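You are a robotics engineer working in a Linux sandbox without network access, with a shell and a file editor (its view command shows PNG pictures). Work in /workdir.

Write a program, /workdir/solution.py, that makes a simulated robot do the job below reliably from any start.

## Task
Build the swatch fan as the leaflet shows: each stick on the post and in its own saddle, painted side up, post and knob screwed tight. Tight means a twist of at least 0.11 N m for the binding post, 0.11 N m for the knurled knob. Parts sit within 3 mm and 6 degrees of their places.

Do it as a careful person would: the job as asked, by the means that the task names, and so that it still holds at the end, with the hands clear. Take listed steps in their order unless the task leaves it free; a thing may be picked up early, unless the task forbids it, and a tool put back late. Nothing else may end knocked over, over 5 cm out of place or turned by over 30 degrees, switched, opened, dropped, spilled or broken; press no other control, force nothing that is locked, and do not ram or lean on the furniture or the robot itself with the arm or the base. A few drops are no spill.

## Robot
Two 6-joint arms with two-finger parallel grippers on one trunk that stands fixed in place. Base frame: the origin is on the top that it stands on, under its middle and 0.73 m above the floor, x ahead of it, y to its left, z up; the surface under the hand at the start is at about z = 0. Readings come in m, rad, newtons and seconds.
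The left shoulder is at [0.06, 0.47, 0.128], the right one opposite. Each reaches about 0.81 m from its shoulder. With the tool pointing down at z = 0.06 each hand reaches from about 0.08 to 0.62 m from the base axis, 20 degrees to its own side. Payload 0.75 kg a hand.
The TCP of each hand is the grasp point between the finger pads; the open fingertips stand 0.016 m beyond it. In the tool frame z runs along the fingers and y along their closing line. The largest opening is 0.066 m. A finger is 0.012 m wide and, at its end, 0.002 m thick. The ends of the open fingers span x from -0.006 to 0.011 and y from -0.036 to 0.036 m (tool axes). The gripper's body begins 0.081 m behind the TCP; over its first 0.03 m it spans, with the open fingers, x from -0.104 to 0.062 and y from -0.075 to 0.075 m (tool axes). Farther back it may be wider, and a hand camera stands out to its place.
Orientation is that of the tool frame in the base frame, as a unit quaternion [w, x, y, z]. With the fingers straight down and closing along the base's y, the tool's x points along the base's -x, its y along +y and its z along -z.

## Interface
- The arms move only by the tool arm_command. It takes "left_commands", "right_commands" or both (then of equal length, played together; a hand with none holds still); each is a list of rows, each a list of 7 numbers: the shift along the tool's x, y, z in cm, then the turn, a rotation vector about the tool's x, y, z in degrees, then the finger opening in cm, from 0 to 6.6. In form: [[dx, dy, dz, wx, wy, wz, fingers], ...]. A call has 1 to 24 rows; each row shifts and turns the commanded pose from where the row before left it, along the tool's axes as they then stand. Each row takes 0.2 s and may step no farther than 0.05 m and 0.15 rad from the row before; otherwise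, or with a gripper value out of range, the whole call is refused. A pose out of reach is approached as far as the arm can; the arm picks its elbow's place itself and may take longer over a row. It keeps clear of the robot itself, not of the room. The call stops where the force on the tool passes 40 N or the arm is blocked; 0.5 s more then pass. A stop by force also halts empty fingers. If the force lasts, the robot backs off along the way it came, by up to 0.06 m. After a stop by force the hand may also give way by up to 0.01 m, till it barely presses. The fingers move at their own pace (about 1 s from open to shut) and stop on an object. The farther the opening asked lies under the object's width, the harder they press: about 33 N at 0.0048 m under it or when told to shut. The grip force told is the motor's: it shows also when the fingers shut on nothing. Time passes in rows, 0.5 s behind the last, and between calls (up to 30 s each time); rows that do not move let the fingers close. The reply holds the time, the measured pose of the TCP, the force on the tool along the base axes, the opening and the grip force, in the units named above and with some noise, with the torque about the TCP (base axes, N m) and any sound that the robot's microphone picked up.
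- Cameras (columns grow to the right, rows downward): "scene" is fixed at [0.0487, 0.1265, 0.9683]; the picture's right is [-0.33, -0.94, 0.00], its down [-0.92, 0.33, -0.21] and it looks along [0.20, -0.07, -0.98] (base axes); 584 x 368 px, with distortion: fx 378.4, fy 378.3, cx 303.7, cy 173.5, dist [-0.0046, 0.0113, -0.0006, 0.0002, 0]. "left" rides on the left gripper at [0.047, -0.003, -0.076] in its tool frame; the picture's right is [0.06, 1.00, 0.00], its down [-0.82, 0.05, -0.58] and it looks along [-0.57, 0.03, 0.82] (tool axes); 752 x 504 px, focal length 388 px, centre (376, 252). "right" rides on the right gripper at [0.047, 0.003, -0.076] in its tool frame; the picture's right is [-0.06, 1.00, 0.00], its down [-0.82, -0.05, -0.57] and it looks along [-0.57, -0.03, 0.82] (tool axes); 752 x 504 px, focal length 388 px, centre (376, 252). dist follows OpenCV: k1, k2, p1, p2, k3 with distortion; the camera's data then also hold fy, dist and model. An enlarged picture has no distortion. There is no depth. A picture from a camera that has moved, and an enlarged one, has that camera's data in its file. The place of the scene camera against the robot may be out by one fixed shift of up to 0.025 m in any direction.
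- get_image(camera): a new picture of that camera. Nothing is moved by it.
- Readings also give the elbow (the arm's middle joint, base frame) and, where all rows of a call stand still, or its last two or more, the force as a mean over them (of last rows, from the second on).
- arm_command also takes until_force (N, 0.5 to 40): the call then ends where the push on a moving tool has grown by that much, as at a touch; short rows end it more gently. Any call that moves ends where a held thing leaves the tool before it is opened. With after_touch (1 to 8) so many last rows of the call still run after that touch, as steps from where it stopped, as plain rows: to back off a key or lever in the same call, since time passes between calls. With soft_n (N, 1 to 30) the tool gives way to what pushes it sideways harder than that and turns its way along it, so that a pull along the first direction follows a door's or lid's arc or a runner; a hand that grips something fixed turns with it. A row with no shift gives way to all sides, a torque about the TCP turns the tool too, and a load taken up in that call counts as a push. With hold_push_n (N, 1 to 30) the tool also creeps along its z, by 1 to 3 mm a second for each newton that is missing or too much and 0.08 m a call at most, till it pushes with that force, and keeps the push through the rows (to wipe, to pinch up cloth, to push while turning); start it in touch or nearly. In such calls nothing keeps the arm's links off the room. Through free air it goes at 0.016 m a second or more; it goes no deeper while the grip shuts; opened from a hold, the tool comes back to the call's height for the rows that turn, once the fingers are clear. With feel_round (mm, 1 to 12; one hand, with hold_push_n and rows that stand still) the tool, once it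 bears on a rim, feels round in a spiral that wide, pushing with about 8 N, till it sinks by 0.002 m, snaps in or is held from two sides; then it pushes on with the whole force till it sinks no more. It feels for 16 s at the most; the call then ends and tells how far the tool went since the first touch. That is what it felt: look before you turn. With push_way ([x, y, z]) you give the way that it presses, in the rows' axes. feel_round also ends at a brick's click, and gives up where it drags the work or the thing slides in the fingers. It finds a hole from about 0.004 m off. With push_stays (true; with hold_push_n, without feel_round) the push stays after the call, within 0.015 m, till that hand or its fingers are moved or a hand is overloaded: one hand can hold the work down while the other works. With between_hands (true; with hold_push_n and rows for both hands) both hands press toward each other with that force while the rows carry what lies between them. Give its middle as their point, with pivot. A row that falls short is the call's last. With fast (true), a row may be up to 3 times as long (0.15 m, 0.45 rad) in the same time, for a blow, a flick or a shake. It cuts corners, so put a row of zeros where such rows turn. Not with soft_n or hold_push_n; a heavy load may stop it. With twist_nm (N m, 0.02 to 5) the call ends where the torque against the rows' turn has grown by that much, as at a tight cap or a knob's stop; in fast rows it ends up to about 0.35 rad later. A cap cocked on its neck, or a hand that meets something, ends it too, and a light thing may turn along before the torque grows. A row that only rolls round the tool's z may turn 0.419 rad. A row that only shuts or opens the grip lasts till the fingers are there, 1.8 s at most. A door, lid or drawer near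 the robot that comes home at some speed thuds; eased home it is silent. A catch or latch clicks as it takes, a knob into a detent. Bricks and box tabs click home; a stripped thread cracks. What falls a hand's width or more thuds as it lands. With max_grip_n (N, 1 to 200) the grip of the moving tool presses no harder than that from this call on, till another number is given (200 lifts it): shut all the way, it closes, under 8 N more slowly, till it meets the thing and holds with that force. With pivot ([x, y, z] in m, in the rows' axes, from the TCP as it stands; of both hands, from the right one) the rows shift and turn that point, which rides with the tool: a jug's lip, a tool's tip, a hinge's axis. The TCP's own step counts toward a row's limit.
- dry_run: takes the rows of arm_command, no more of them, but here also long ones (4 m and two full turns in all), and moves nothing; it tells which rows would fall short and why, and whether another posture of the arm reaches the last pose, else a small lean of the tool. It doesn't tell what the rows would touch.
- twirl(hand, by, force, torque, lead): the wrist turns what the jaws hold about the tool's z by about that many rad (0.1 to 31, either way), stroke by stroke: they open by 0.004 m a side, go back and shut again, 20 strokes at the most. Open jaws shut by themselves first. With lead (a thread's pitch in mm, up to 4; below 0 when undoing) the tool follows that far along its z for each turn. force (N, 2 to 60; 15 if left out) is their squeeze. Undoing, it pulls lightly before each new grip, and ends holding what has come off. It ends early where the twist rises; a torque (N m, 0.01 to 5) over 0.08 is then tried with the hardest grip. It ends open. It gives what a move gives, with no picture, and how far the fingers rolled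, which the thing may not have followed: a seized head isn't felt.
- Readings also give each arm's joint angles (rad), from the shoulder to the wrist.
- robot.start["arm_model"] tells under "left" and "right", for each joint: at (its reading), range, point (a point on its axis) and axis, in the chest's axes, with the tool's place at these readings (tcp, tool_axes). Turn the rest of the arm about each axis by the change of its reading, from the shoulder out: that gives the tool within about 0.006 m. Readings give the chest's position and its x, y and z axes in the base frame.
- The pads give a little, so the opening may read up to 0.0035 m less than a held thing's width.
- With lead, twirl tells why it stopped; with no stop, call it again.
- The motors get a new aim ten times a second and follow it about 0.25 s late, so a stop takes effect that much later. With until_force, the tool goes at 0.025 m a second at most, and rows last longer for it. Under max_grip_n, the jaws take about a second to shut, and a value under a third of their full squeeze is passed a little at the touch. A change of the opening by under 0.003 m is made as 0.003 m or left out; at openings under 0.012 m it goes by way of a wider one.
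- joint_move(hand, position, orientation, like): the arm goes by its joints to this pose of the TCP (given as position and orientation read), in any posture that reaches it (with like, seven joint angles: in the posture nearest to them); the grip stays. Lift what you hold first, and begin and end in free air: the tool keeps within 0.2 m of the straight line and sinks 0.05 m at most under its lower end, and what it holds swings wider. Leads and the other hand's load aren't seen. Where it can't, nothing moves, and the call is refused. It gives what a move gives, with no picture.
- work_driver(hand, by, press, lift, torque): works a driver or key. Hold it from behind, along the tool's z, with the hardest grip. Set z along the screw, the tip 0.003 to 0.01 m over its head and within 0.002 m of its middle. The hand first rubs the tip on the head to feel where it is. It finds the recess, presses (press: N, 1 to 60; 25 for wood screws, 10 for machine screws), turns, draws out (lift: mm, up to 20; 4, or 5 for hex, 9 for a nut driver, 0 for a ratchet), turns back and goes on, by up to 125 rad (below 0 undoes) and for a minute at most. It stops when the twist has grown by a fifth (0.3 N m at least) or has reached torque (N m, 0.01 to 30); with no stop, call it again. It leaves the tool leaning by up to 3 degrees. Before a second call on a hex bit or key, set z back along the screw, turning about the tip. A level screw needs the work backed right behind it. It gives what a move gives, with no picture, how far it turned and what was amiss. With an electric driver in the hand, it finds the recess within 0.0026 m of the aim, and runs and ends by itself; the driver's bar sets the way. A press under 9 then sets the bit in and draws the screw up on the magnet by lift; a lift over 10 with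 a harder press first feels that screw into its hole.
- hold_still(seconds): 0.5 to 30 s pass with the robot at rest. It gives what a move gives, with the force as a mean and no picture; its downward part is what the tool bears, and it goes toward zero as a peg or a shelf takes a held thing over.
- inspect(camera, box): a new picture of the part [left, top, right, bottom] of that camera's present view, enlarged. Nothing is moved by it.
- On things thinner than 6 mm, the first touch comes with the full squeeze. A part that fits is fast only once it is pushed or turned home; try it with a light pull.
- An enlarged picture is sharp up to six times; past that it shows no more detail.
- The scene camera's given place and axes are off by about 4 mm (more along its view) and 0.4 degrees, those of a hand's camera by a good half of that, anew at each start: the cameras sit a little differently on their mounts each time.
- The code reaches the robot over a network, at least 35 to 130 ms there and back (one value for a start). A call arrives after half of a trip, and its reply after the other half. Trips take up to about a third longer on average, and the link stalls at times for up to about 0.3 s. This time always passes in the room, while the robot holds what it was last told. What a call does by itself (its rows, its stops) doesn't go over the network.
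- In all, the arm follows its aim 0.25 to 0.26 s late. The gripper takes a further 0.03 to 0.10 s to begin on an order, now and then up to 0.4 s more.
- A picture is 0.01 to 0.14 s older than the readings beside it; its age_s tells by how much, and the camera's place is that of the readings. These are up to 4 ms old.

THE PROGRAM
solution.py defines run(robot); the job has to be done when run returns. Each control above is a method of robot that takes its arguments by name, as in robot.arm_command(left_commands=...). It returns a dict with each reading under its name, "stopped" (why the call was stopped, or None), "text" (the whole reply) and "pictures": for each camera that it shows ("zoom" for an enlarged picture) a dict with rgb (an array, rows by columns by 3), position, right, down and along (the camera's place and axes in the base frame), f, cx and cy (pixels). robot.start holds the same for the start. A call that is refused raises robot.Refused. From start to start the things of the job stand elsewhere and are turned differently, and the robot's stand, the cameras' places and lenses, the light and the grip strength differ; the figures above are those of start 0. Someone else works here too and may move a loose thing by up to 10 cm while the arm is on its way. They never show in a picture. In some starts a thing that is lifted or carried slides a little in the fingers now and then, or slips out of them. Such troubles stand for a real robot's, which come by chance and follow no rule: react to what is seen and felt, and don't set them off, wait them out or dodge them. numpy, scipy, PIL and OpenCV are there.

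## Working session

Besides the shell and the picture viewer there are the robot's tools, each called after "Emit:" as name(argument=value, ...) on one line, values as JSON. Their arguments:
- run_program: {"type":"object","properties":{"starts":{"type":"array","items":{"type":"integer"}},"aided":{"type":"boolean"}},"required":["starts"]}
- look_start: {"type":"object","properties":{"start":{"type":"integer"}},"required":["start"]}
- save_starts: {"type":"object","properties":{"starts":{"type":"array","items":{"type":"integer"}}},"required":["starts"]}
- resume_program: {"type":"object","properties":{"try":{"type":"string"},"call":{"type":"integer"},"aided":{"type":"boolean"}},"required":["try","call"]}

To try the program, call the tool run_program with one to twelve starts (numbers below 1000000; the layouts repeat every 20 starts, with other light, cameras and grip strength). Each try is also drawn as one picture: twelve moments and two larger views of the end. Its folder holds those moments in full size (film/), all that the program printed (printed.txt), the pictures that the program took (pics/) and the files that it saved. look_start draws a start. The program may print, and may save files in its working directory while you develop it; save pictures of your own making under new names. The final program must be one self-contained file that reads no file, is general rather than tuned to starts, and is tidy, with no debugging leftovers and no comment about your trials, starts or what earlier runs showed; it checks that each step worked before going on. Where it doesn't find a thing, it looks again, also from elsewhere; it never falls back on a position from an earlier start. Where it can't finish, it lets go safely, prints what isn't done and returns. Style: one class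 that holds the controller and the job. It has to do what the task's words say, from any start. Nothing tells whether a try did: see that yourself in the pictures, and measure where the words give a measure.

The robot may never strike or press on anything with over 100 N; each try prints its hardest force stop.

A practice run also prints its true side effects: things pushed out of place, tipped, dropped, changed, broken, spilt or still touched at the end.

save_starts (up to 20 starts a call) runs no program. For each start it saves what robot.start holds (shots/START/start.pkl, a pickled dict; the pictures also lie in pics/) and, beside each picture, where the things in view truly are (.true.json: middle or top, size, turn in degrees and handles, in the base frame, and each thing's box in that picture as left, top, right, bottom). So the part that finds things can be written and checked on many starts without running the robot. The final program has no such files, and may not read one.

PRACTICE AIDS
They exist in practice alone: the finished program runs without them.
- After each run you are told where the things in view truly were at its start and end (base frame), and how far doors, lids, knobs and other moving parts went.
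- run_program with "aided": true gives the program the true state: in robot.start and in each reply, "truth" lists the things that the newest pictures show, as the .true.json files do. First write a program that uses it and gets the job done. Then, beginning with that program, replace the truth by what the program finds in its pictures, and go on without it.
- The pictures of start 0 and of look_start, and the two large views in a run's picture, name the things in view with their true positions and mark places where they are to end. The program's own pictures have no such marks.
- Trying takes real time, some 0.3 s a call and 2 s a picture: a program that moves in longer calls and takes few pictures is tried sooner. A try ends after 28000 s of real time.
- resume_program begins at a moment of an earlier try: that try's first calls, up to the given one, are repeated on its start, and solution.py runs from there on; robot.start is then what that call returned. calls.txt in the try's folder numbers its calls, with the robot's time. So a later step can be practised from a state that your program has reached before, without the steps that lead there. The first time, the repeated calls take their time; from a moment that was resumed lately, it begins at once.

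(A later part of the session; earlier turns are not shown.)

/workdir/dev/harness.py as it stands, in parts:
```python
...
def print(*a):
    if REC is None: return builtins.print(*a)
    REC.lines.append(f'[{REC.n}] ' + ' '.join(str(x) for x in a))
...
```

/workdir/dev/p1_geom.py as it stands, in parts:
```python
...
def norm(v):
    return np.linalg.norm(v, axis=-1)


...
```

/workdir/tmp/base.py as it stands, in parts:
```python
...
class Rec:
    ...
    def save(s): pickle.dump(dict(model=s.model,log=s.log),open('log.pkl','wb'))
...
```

```bash
cd /workdir; sed -n 1560,1868p solution.py
```

```text
        def attempt(turn, reach):
            spread = [4 * MM] * 3 + [0.4 * DEG] * 2 + [2 * DEG]
            return fit_shape(view, self.fan_shape(), guess @ at(yaw=turn * DEG), spread, reach, screens)

        fan = best(attempt(turn, off_by) for turn in turns)
        if fan.score < 0.4:
            fan = best([fan] + [attempt(turn, 15 * MM) for turn in range(-12, 13, 4)])
        if fan.score < 0.3:
            raise Setback("the stand is not where it was")
        return fan.T

    def observe(self, plan, off_by=3 * MM):
        """Find the held part and the fan in one picture; gives the part's offset from the line it is to go down."""
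        self.check_grip(plan)
        view = self.look(plan.arm)
        part = fit_held(view, plan.shape, plan.arm.hand @ plan.held)
        if part.score < 0.25:
            raise Setback(f"the {plan.name} has shifted in the fingers")
        plan.stand = self.find_fan(view, plan.stand, off_by, placed(plan.shape, part.T))
        plan.held = inverse(plan.arm.hand) @ part.T
        return local_step(plan.stand @ plan.line, part.T)

    @staticmethod
    def lined_up(plan, height):
        """The tool's pose with the held part at this height on the line it is to go down."""
        return plan.stand @ at(z=height) @ plan.line @ inverse(plan.held)

    def ease_past(self, plan, edge, miss):
        """Get the held part past the edge at this height with light pushes, lifting it to aim anew if it catches."""
        arm, pushes, catches = plan.arm, 0, 0
        for _ in range(40):
            if norm(miss[:2]) < (1.3 if pushes else 0.8) * MM and miss[2] < edge + 7 * MM and pushes < 3:
                pushes += 1
                if plan.name in SCREWS:
                    plan.line = plan.line @ at(yaw=-0.2)
                self.line(arm, self.lined_up(plan, min(miss[2], edge - 1 * MM) - 3.5 * MM), pace=0.002)
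            else:
                if pushes:
                    self.line(arm, at(z=max(edge + 2 * MM - miss[2], 0)) @ arm.hand, pace=0.01)
                    plan.line[:2, 3] = min(0.25 * catches, 1) * MM * circle(1, 5)[2 * catches % 5]
                    pushes, catches = 0, catches + 1
                self.line(arm, self.lined_up(plan, edge + 2 * MM), pace=0.01)
                self.settle(arm, self.lined_up(plan, edge + 2 * MM))
            miss = self.observe(plan)
            past = norm(miss[:2]) < 1.6 * MM and miss[2] < edge - (1.7 if plan.shape is KNOB else 2.7) * MM
            if plan.name in SCREWS:
                self.mounted = plan if past else None
            if past and (plan.name not in SCREWS or pushes > 1 and norm(miss[3:5]) < 4 * DEG):
                return miss
        raise Setback(f"the {plan.name} does not go on")

    def lower_to_seat(self, plan):
        """Slide the held stick or collar down the post till the fingertips are just above the stack."""
        for _ in range(4):
            height = FAN[plan.name][1][2, 3] - min(0, lowest_corner(inverse(plan.held)))
            self.touch_down(plan.arm, self.lined_up(plan, height - 1 * MM), 15)
            miss = self.observe(plan)
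            if miss[2] < height + 3 * MM and abs(miss[5]) < 1 * DEG:
                return
        raise Setback(f"the {plan.name} does not go down to its place")

    def thread(self, plan):
        """Bring the held part over the stud or the post, and down as far as it goes without screwing."""
        plan.stand, plan.line = self.stand, at(yaw=yaw_of(inverse(self.stand) @ plan.place))
        tip = STUD_TOP if plan.shape is POST else POST_TOP
        self.go(plan.arm, self.lined_up(plan, max(tip + 12 * MM, 75 * MM)))
        miss = self.observe(plan, 10 * MM)
        if plan.shape is POST:
            self.line(plan.arm, self.lined_up(plan, tip + 12 * MM))
            miss = self.observe(plan)
        miss = self.ease_past(plan, tip, miss)
        if plan.name not in SCREWS:
            self.ease_past(plan, POST_LEDGE, miss)
            self.lower_to_seat(plan)
        self.carried, self.mounted = None, plan

    def regrip(self, plan, grip):
        """Open, turn the wrist back and bring the fingers to this grip on the screw, well clear of its seat."""
        arm, lowest = plan.arm, (plan.stand @ FAN[plan.name][1])[2, 3] + 2.5 * MM
        self.jaws(arm, plan.opening)
        T, place = arm.hand @ inverse(grip), (arm.hand @ plan.held)[:3, 3]
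        if abs(T[2, :2]).max() > 2 * DEG:
            self.settle(arm, at(*T[:3, 3], yaw_of(T)) @ grip, 1.0 * MM)
        self.roll(arm, -STROKE_END - arm.spin * arm.aim[5], 0.41)
        T = at(*place, yaw_of(arm.hand @ FINGERS_DOWN))
        for _ in range(3):
            fit = fit_shape(self.look(arm), plan.shape, T, level(2 * MM, 2 * MM, 0.1 * DEG), 5 * MM)
            T = fit.T
            goal = at(*T[:2, 3], max(T[2, 3] - 1 * MM, lowest), yaw_of(T)) @ grip
            if fit.score < 0.22:
                raise Setback(f"the {plan.name} is not on its thread")
            if norm(local_step(goal, arm.hand)[:3] * (1, 1, 0.8)) < 1.2 * MM:
                break
            self.settle(arm, goal)
        plan.held = inverse(arm.hand) @ T

    def turn_on(self, arm, step, count, enough=np.inf):
        """Turn on by so many steps, or till the wrist's torque is enough or the fingers begin to creep off the part.

        Gives the torque after each step."""
        twists, openings = [], []
        for _ in range(count):
            self.roll(arm, step, 0.15, LEAD)
            twists.append(arm.twist)
            openings.append(arm.opening)
            if recent(twists, 3) > enough or arm.opening < max(openings) - 0.45 * MM:
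                break
        return np.array(twists)

    def stroke(self, plan, grip, step, count, enough):
        """Take a new grip on the screw and turn it on; gives the twists, less the wrist's own friction."""
        self.regrip(plan, grip)
        self.jaws(plan.arm, 0)
        self.check_grip(plan)
        return self.turn_on(plan.arm, step, count, plan.friction + enough) - plan.friction

    def screw(self, plan):
        """Turn the part down in strokes of the wrist, and from its seat on in small steps till it is tight.

        Where the fingers slip first, they try new grips, asking a little less each time."""
        self.reset_aim(plan.arm)
        self.regrip(plan, SCREW_GRIP)
        plan.friction = self.turn_on(plan.arm, 0.05, 21)[1:].mean()
        seated, borne = False, []
        for _ in range(26):
            if not seated:
                seated = recent(self.stroke(plan, SCREW_GRIP, 0.14, 37, SEATED), 3) > SEATED
                continue
            twists = self.stroke(plan, FIRM_GRIP, 0.05, 12, TIGHT)
            twist = recent(twists, 3 if recent(twists, 3) > TIGHT else 8)
            seated = twist > SEATED
            if seated:
                borne.append(twist)
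                if max(borne) > max(TIGHT - 0.022 * len(borne), JUST_TIGHT):
                    print(f"The {plan.name} is screwed down with a twist of {max(borne):.2f} N m.")
                    return
        raise Setback(f"the {plan.name} does not get tight")

    def look_at_place(self, plan, stand):
        """Find the stand, and on it the part that should be near its place; gives the part's fit."""
        view, seat = self.look(plan.arm), FAN[plan.name][1]
        if plan.shape is not STICK:
            seat = seat @ at(yaw=yaw_of(inverse(stand) @ plan.arm.hand @ FINGERS_DOWN))
        turns = range(-16, 5, 4) if plan.name in SCREWS else (0,)
        stand = self.find_fan(view, stand, 8 * MM, placed(plan.shape, stand @ seat), turns)
        self.stand = at(*stand[:2, 3], 0, yaw_of(stand))
        part = fit_held(view, plan.shape, stand @ seat)
        plan.stand, miss = stand, local_step(stand @ seat, part.T)
        part.on_post = part.score > 0.25 and norm(miss[:2]) < 4 * MM
        part.upright = norm(miss[3:5]) < 8 * DEG
        part.in_place = (part.on_post and max(norm(miss[:2]), 0.75 * abs(miss[2])) < 2.2 * MM
                         and (plan.shape is not STICK or norm(miss[4:]) < 2.5 * DEG))
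        return part

    def finish(self, plan):
        """Screw the part on the post tight if it is a screw, let go, and see that it lies in its place."""
        stand = plan.stand
        if plan.name in SCREWS:
            self.screw(plan)
            stand = pose((*(plan.arm.hand @ plan.held)[:2, 3] - stand[:2, 3], 0)) @ stand
        self.let_go(plan)
        if not self.look_at_place(plan, stand).in_place:
            raise Setback(f"the {plan.name} is not in its place")

    def take_up_again(self, plan):
        """Go back to a part that was left on the stand; tells whether it could be finished there."""
        above = at(z=HOVER / 2) @ self.stand @ FAN[plan.name][1]
        above = self.best_of(plan.arm, all_turns(plan.shape, above), plan.grip, OPEN, self.columns(plan.name))[1]
        self.go(plan.arm, above @ plan.grip)
        part = self.look_at_place(plan, self.stand)
        if plan.name in SCREWS and part.on_post and part.upright:
            self.line(plan.arm, at(*part.T[:3, 3], yaw_of(part.T)) @ SCREW_GRIP, pace=0.01)
            plan.held = inverse(SCREW_GRIP)
            self.finish(plan)
            return True
        if part.on_post:
            self.loose[plan.name] = SimpleNamespace(shape=plan.shape, T=part.T)
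        return part.in_place and plan.name not in SCREWS

    def in_the_way(self, name, margin):
        """Whether a stick that is fitted before this part would come within the margin of it."""
        part, earlier = self.loose[name], list(FAN)[1:list(FAN).index(name)]
        own = np.array(columns_round(part.shape, part.T))[:, None]
        fan = np.array([column for other in earlier
                        for column in columns_round(FAN[other][0], self.stand @ FAN[other][1])])
        return bool(earlier) and (norm(own[..., :2] - fan[:, :2]) - own[..., 3] - fan[:, 3]).min() < margin

    def make_ready(self, name, early=False):
        """Move the part or set it upright till it can be brought to the stand; gives the plan for that, or None."""
        if self.loose[name].shape is WHEELS.get(name):
            self.topple(name)
        for _ in range(4):
            part = self.loose[name]
            plan = self.plan(name, *self.next_step(name, part.shape, part.T), later=True)
            if early and self.in_the_way(name, (3 if part.shape is STICK else 10) * MM):
                plan.merit = -np.inf
            relay = plan
            if plan.merit < GOOD_PLAN:
                relay = self.plan_relay(name, self.handy_places(name, part.shape), plan.merit == -np.inf and not early)
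            if relay.merit > plan.merit + 6:
                self.relay(relay)
            elif plan.merit == -np.inf:
                return None
            elif part.shape is LYING_POST:
                self.take(plan)
                rest = self.set_down(plan) @ LYING
                part.shape, part.T = POST, at(*rest[:2, 3])
            else:
                return plan
        return None

    def clear_the_way(self):
        """Move the parts that the growing fan would cover or hem in, while they can still be reached."""
        self.survey_if_need_be()
        for name in self.loose:
            if self.in_the_way(name, 45 * MM):
                self.make_ready(name, early=True)

    def fit(self, name):
        """Bring one part from the table to its place on the stand."""
        self.survey_if_need_be()
        if not (self.mounted and self.take_up_again(self.mounted)):
            self.mounted = None
            if name not in self.loose:
                raise Setback(f"the {name} is nowhere to be seen")
            if name in NAILS and aslant(self.loose[name].T):
                self.lay_flat(name)
            if name in NAILS and self.lies_face_down(name):
                self.turn_over(name)
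                if self.lies_face_down(name):
                    raise Setback(f"the {name} still lies painted side down")
            plan = self.make_ready(name)
            if plan is None:
                raise Setback(f"the {name} is out of reach")
            self.take(plan)
            self.thread(plan)
            self.finish(plan)
        self.mounted = None
        self.built.append(name)
        self.loose.pop(name, None)

    def inspect_fan(self):
        """Look at the finished fan from above till each stick's nail has been seen in its place."""
        for arm in self.arms:
            for shot in self.shots_from(arm, self.survey_poses(arm)[:4]):
                view = self.view_of(*shot)
                stand = fit_shape(view, self.fan_shape(), self.stand, level(4 * MM, 4 * MM, 2 * DEG), 10 * MM).T
                self.unseen = [name for k, name in enumerate(NAILS)
                               if name in self.unseen and misfits(view, stand @ FAN[name][1])[k] > 0.4]
                if not self.unseen:
                    return

    def recover(self):
        """Put back whatever is still in the fingers, and get both hands clear."""
        plan, self.carried, self.must_survey = self.carried, None, True
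        for arm in self.arms:
            self.reset_aim(arm)
        if plan and not self.mounted and plan.arm.opening > 2 * MM:
            with suppress(*self.troubles):
                lift = max(0, CLEAR_HEIGHT - 0.015 - plan.arm.hand[2, 3])
                self.line(plan.arm, at(z=lift) @ plan.arm.hand, pace=0.005)
            try:
                self.set_down(SimpleNamespace(**{**vars(plan), "place": plan.source}))
            except self.troubles:
                with suppress(*self.troubles):
                    self.touch_down(plan.arm, at(z=-lowest_corner(plan.arm.hand)) @ plan.arm.hand)
        for arm in self.arms:
            with suppress(*self.troubles):
                self.jaws(arm, arm.opening + JAW_ROOM)
                self.rise(arm)
                self.jaws(arm, OPEN)

    def persist(self, step, *details):
        """Do a step; after a setback, let go and try again, after a second one another way. Tells whether it worked."""
        for attempt in range(ATTEMPTS):
            try:
                step(*details)
                return True
            except self.troubles as reason:
                print(f"Setback: {reason}")
                for arm in self.arms if attempt else ():
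                    arm.snags.append(arm.hand)
                self.recover()
        return False

    def build(self):
        """Fit the parts in their order, draw both hands back, and say what is not done."""
        if self.persist(self.calibrate):
            for name in FAN:
                if self.built == ["post"]:
                    self.persist(self.clear_the_way)
                if not self.persist(self.fit, name):
                    break
        missing = [name for name in FAN if name not in self.built]
        if not missing:
            self.persist(self.inspect_fan)
        for arm in self.arms:
            self.persist(self.park, arm)
        if missing:
            print("Not done; these parts are not fitted:", ", ".join(missing))
        elif self.unseen:
            print("Built, but these sticks were not seen in their places at the end:", ", ".join(self.unseen))
        else:
            print("The fan is built.")


def run(robot):
    SwatchFan(robot).build()
```

```bash
cd /workdir; for s in 1017 1019; do echo == $s; awk 'NF>4' runs/073_start$s/calls.txt | cut -d' ' -f4- | sort | uniq -c | sort -rn | head -8; grep -n -i -E "left|leav|slip|held" runs/073_start$s/calls.txt | head; done
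python - <<'E'
from PIL import Image, ImageDraw
import glob, numpy as np
fs=sorted(glob.glob('runs/072_start*/film.png'))+sorted(glob.glob('runs/073_start*/film.png'))
W=Image.new('RGB',(5*300,3*260),'white')
for i,f in enumerate(fs):
    im=Image.open(f).convert('RGB')
    last=im.crop((960,400,1280,600))
    big=np.asarray(im.crop((0,600,640,1000))).astype(int)
    m=(big[...,0]>230)&(big[...,1]<40)&(big[...,2]>230)
    import cv2
    d=cv2.GaussianBlur(m.astype(np.float32),(0,0),20); y,x=np.unravel_index(d.argmax(),d.shape)
    c=last.crop((x//2-45,y//2-39,x//2+45,y//2+39)).resize((300,260),Image.LANCZOS)
    ImageDraw.Draw(c).text((4,4),f.split('start')[1][:4],fill=(255,0,0))
    W.paste(c,(i%5*300,i//5*260))
import os; os.makedirs('tmp',exist_ok=True); W.save('tmp/ends.png'); print(len(fs))
E
for d in runs/072_start* runs/073_start*; do cmp -s $d/solution.py solution.py || echo differs $d; done; grep -n -E "open\(|pickle|truth|import " solution.py
```

```text
== 1017
== 1019
14
7:from contextlib import suppress
8:from itertools import combinations, product
9:from types import SimpleNamespace
11:import cv2
12:import numpy as np
13:from scipy.optimize import least_squares, linear_sum_assignment
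14:from scipy.spatial import ConvexHull, cKDTree
15:from scipy.spatial.transform import Rotation
```

View /workdir/tmp/ends.png

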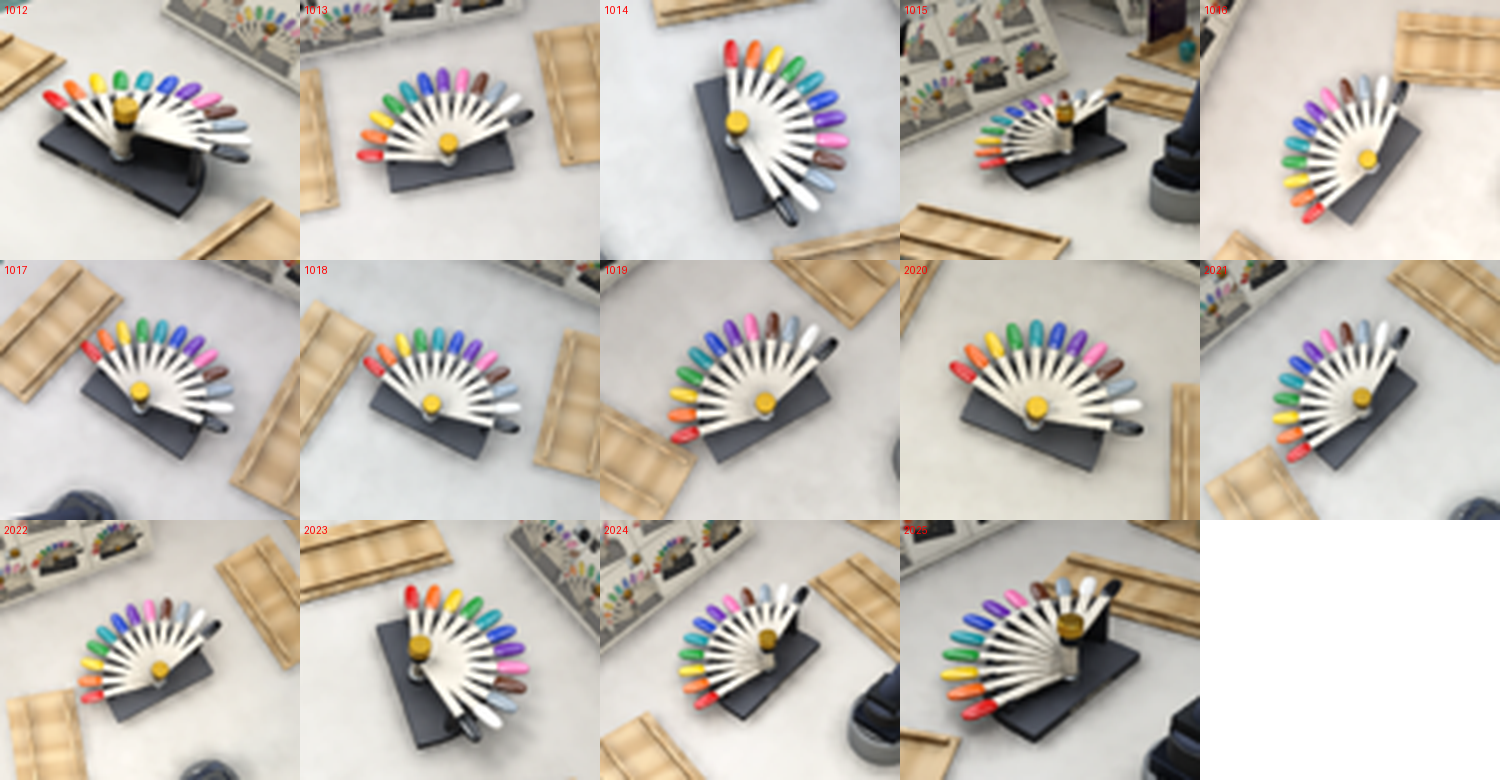

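```bash
cd /workdir; python - <<'E'
from PIL import Image
im=Image.open('runs/072_start1012/film.png').convert('RGB')
im.crop((0,0,1280,600)).resize((1920,900),Image.LANCZOS).save('tmp/f1012.png')
import numpy as np
# stand middle at start (where told), post at end, mean heading of the fan at end
for s,m,p,h in [(1012,(.275,-.035),(.235,-.056),14),(1014,(.275,.065),(.238,.073),-6.5),(1016,(.275,.065),(.242,.079),-10.3),(2020,(.275,.065),(.242,.07),-3),(2021,(.275,-.035),(.242,-.033),-1.3)]:
    e=np.array(p)+0.034*np.array([np.cos(np.radians(h)),np.sin(np.radians(h))])
    print(s,round(1000*np.linalg.norm(e-m),1),'mm',h,'deg')
E
```

```text
1012 14.6 mm 14 deg
1014 5.3 mm -6.5 deg
1016 7.9 mm -10.3 deg
2020 3.4 mm -3 deg
2021 1.6 mm -1.3 deg
```

View /workdir/tmp/f1012.png

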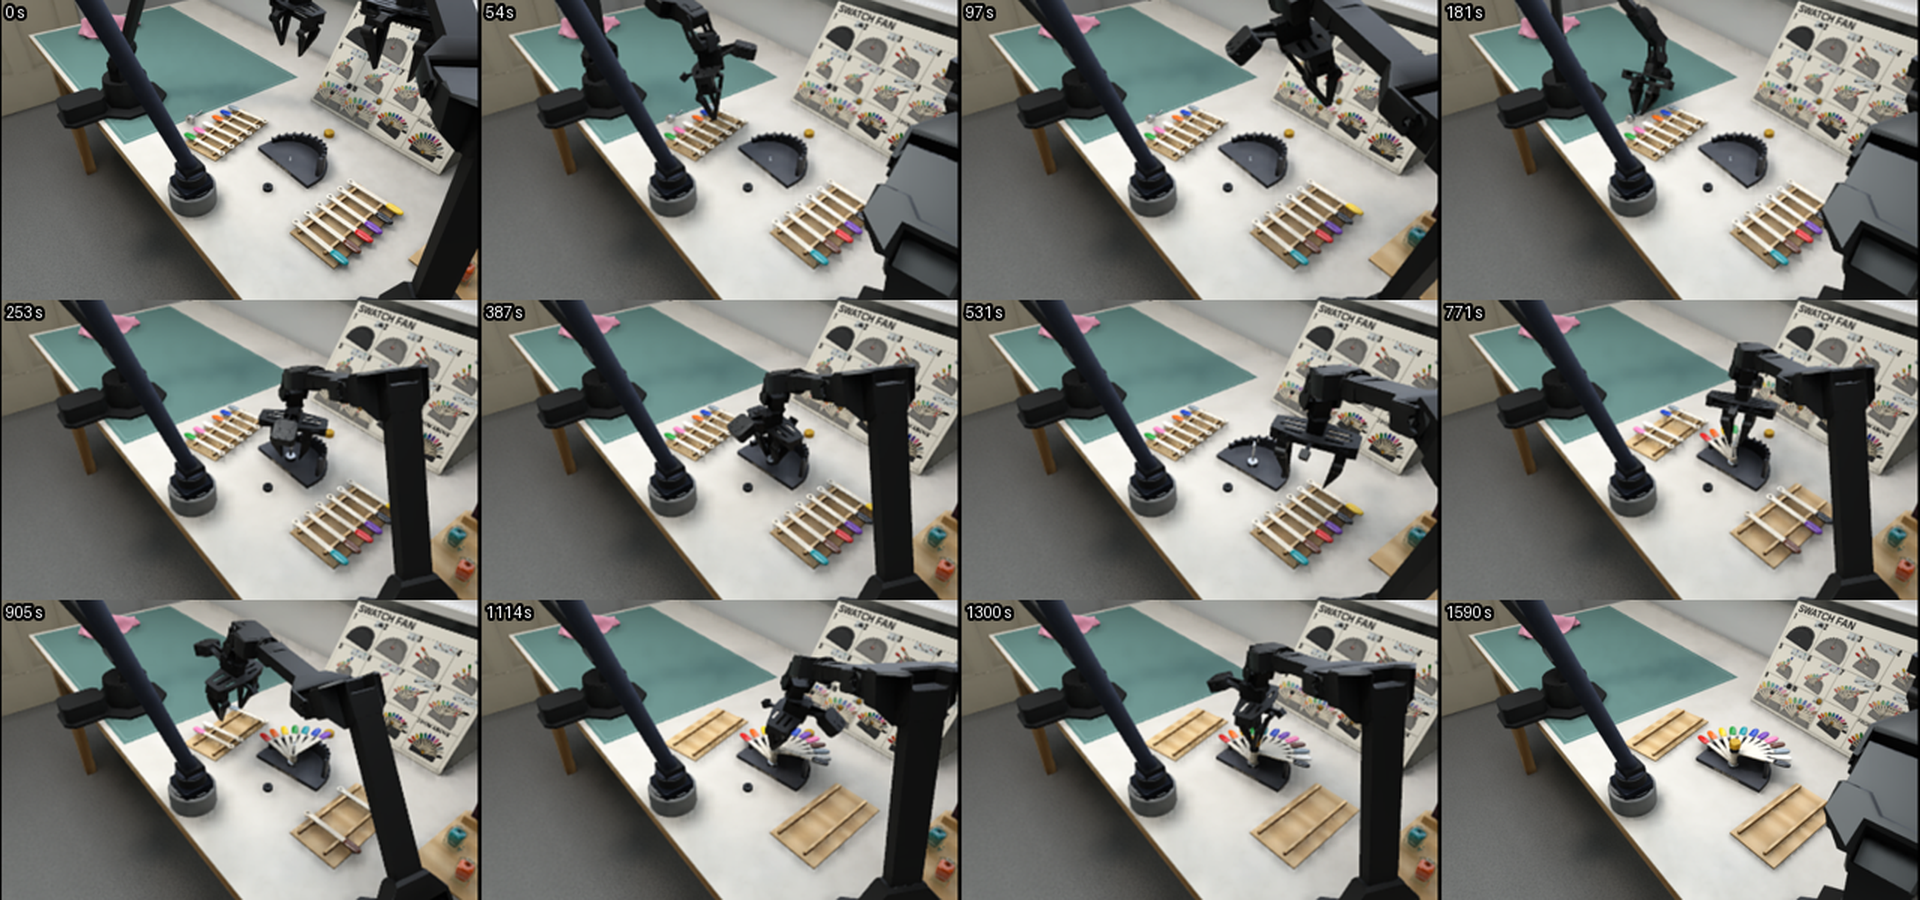

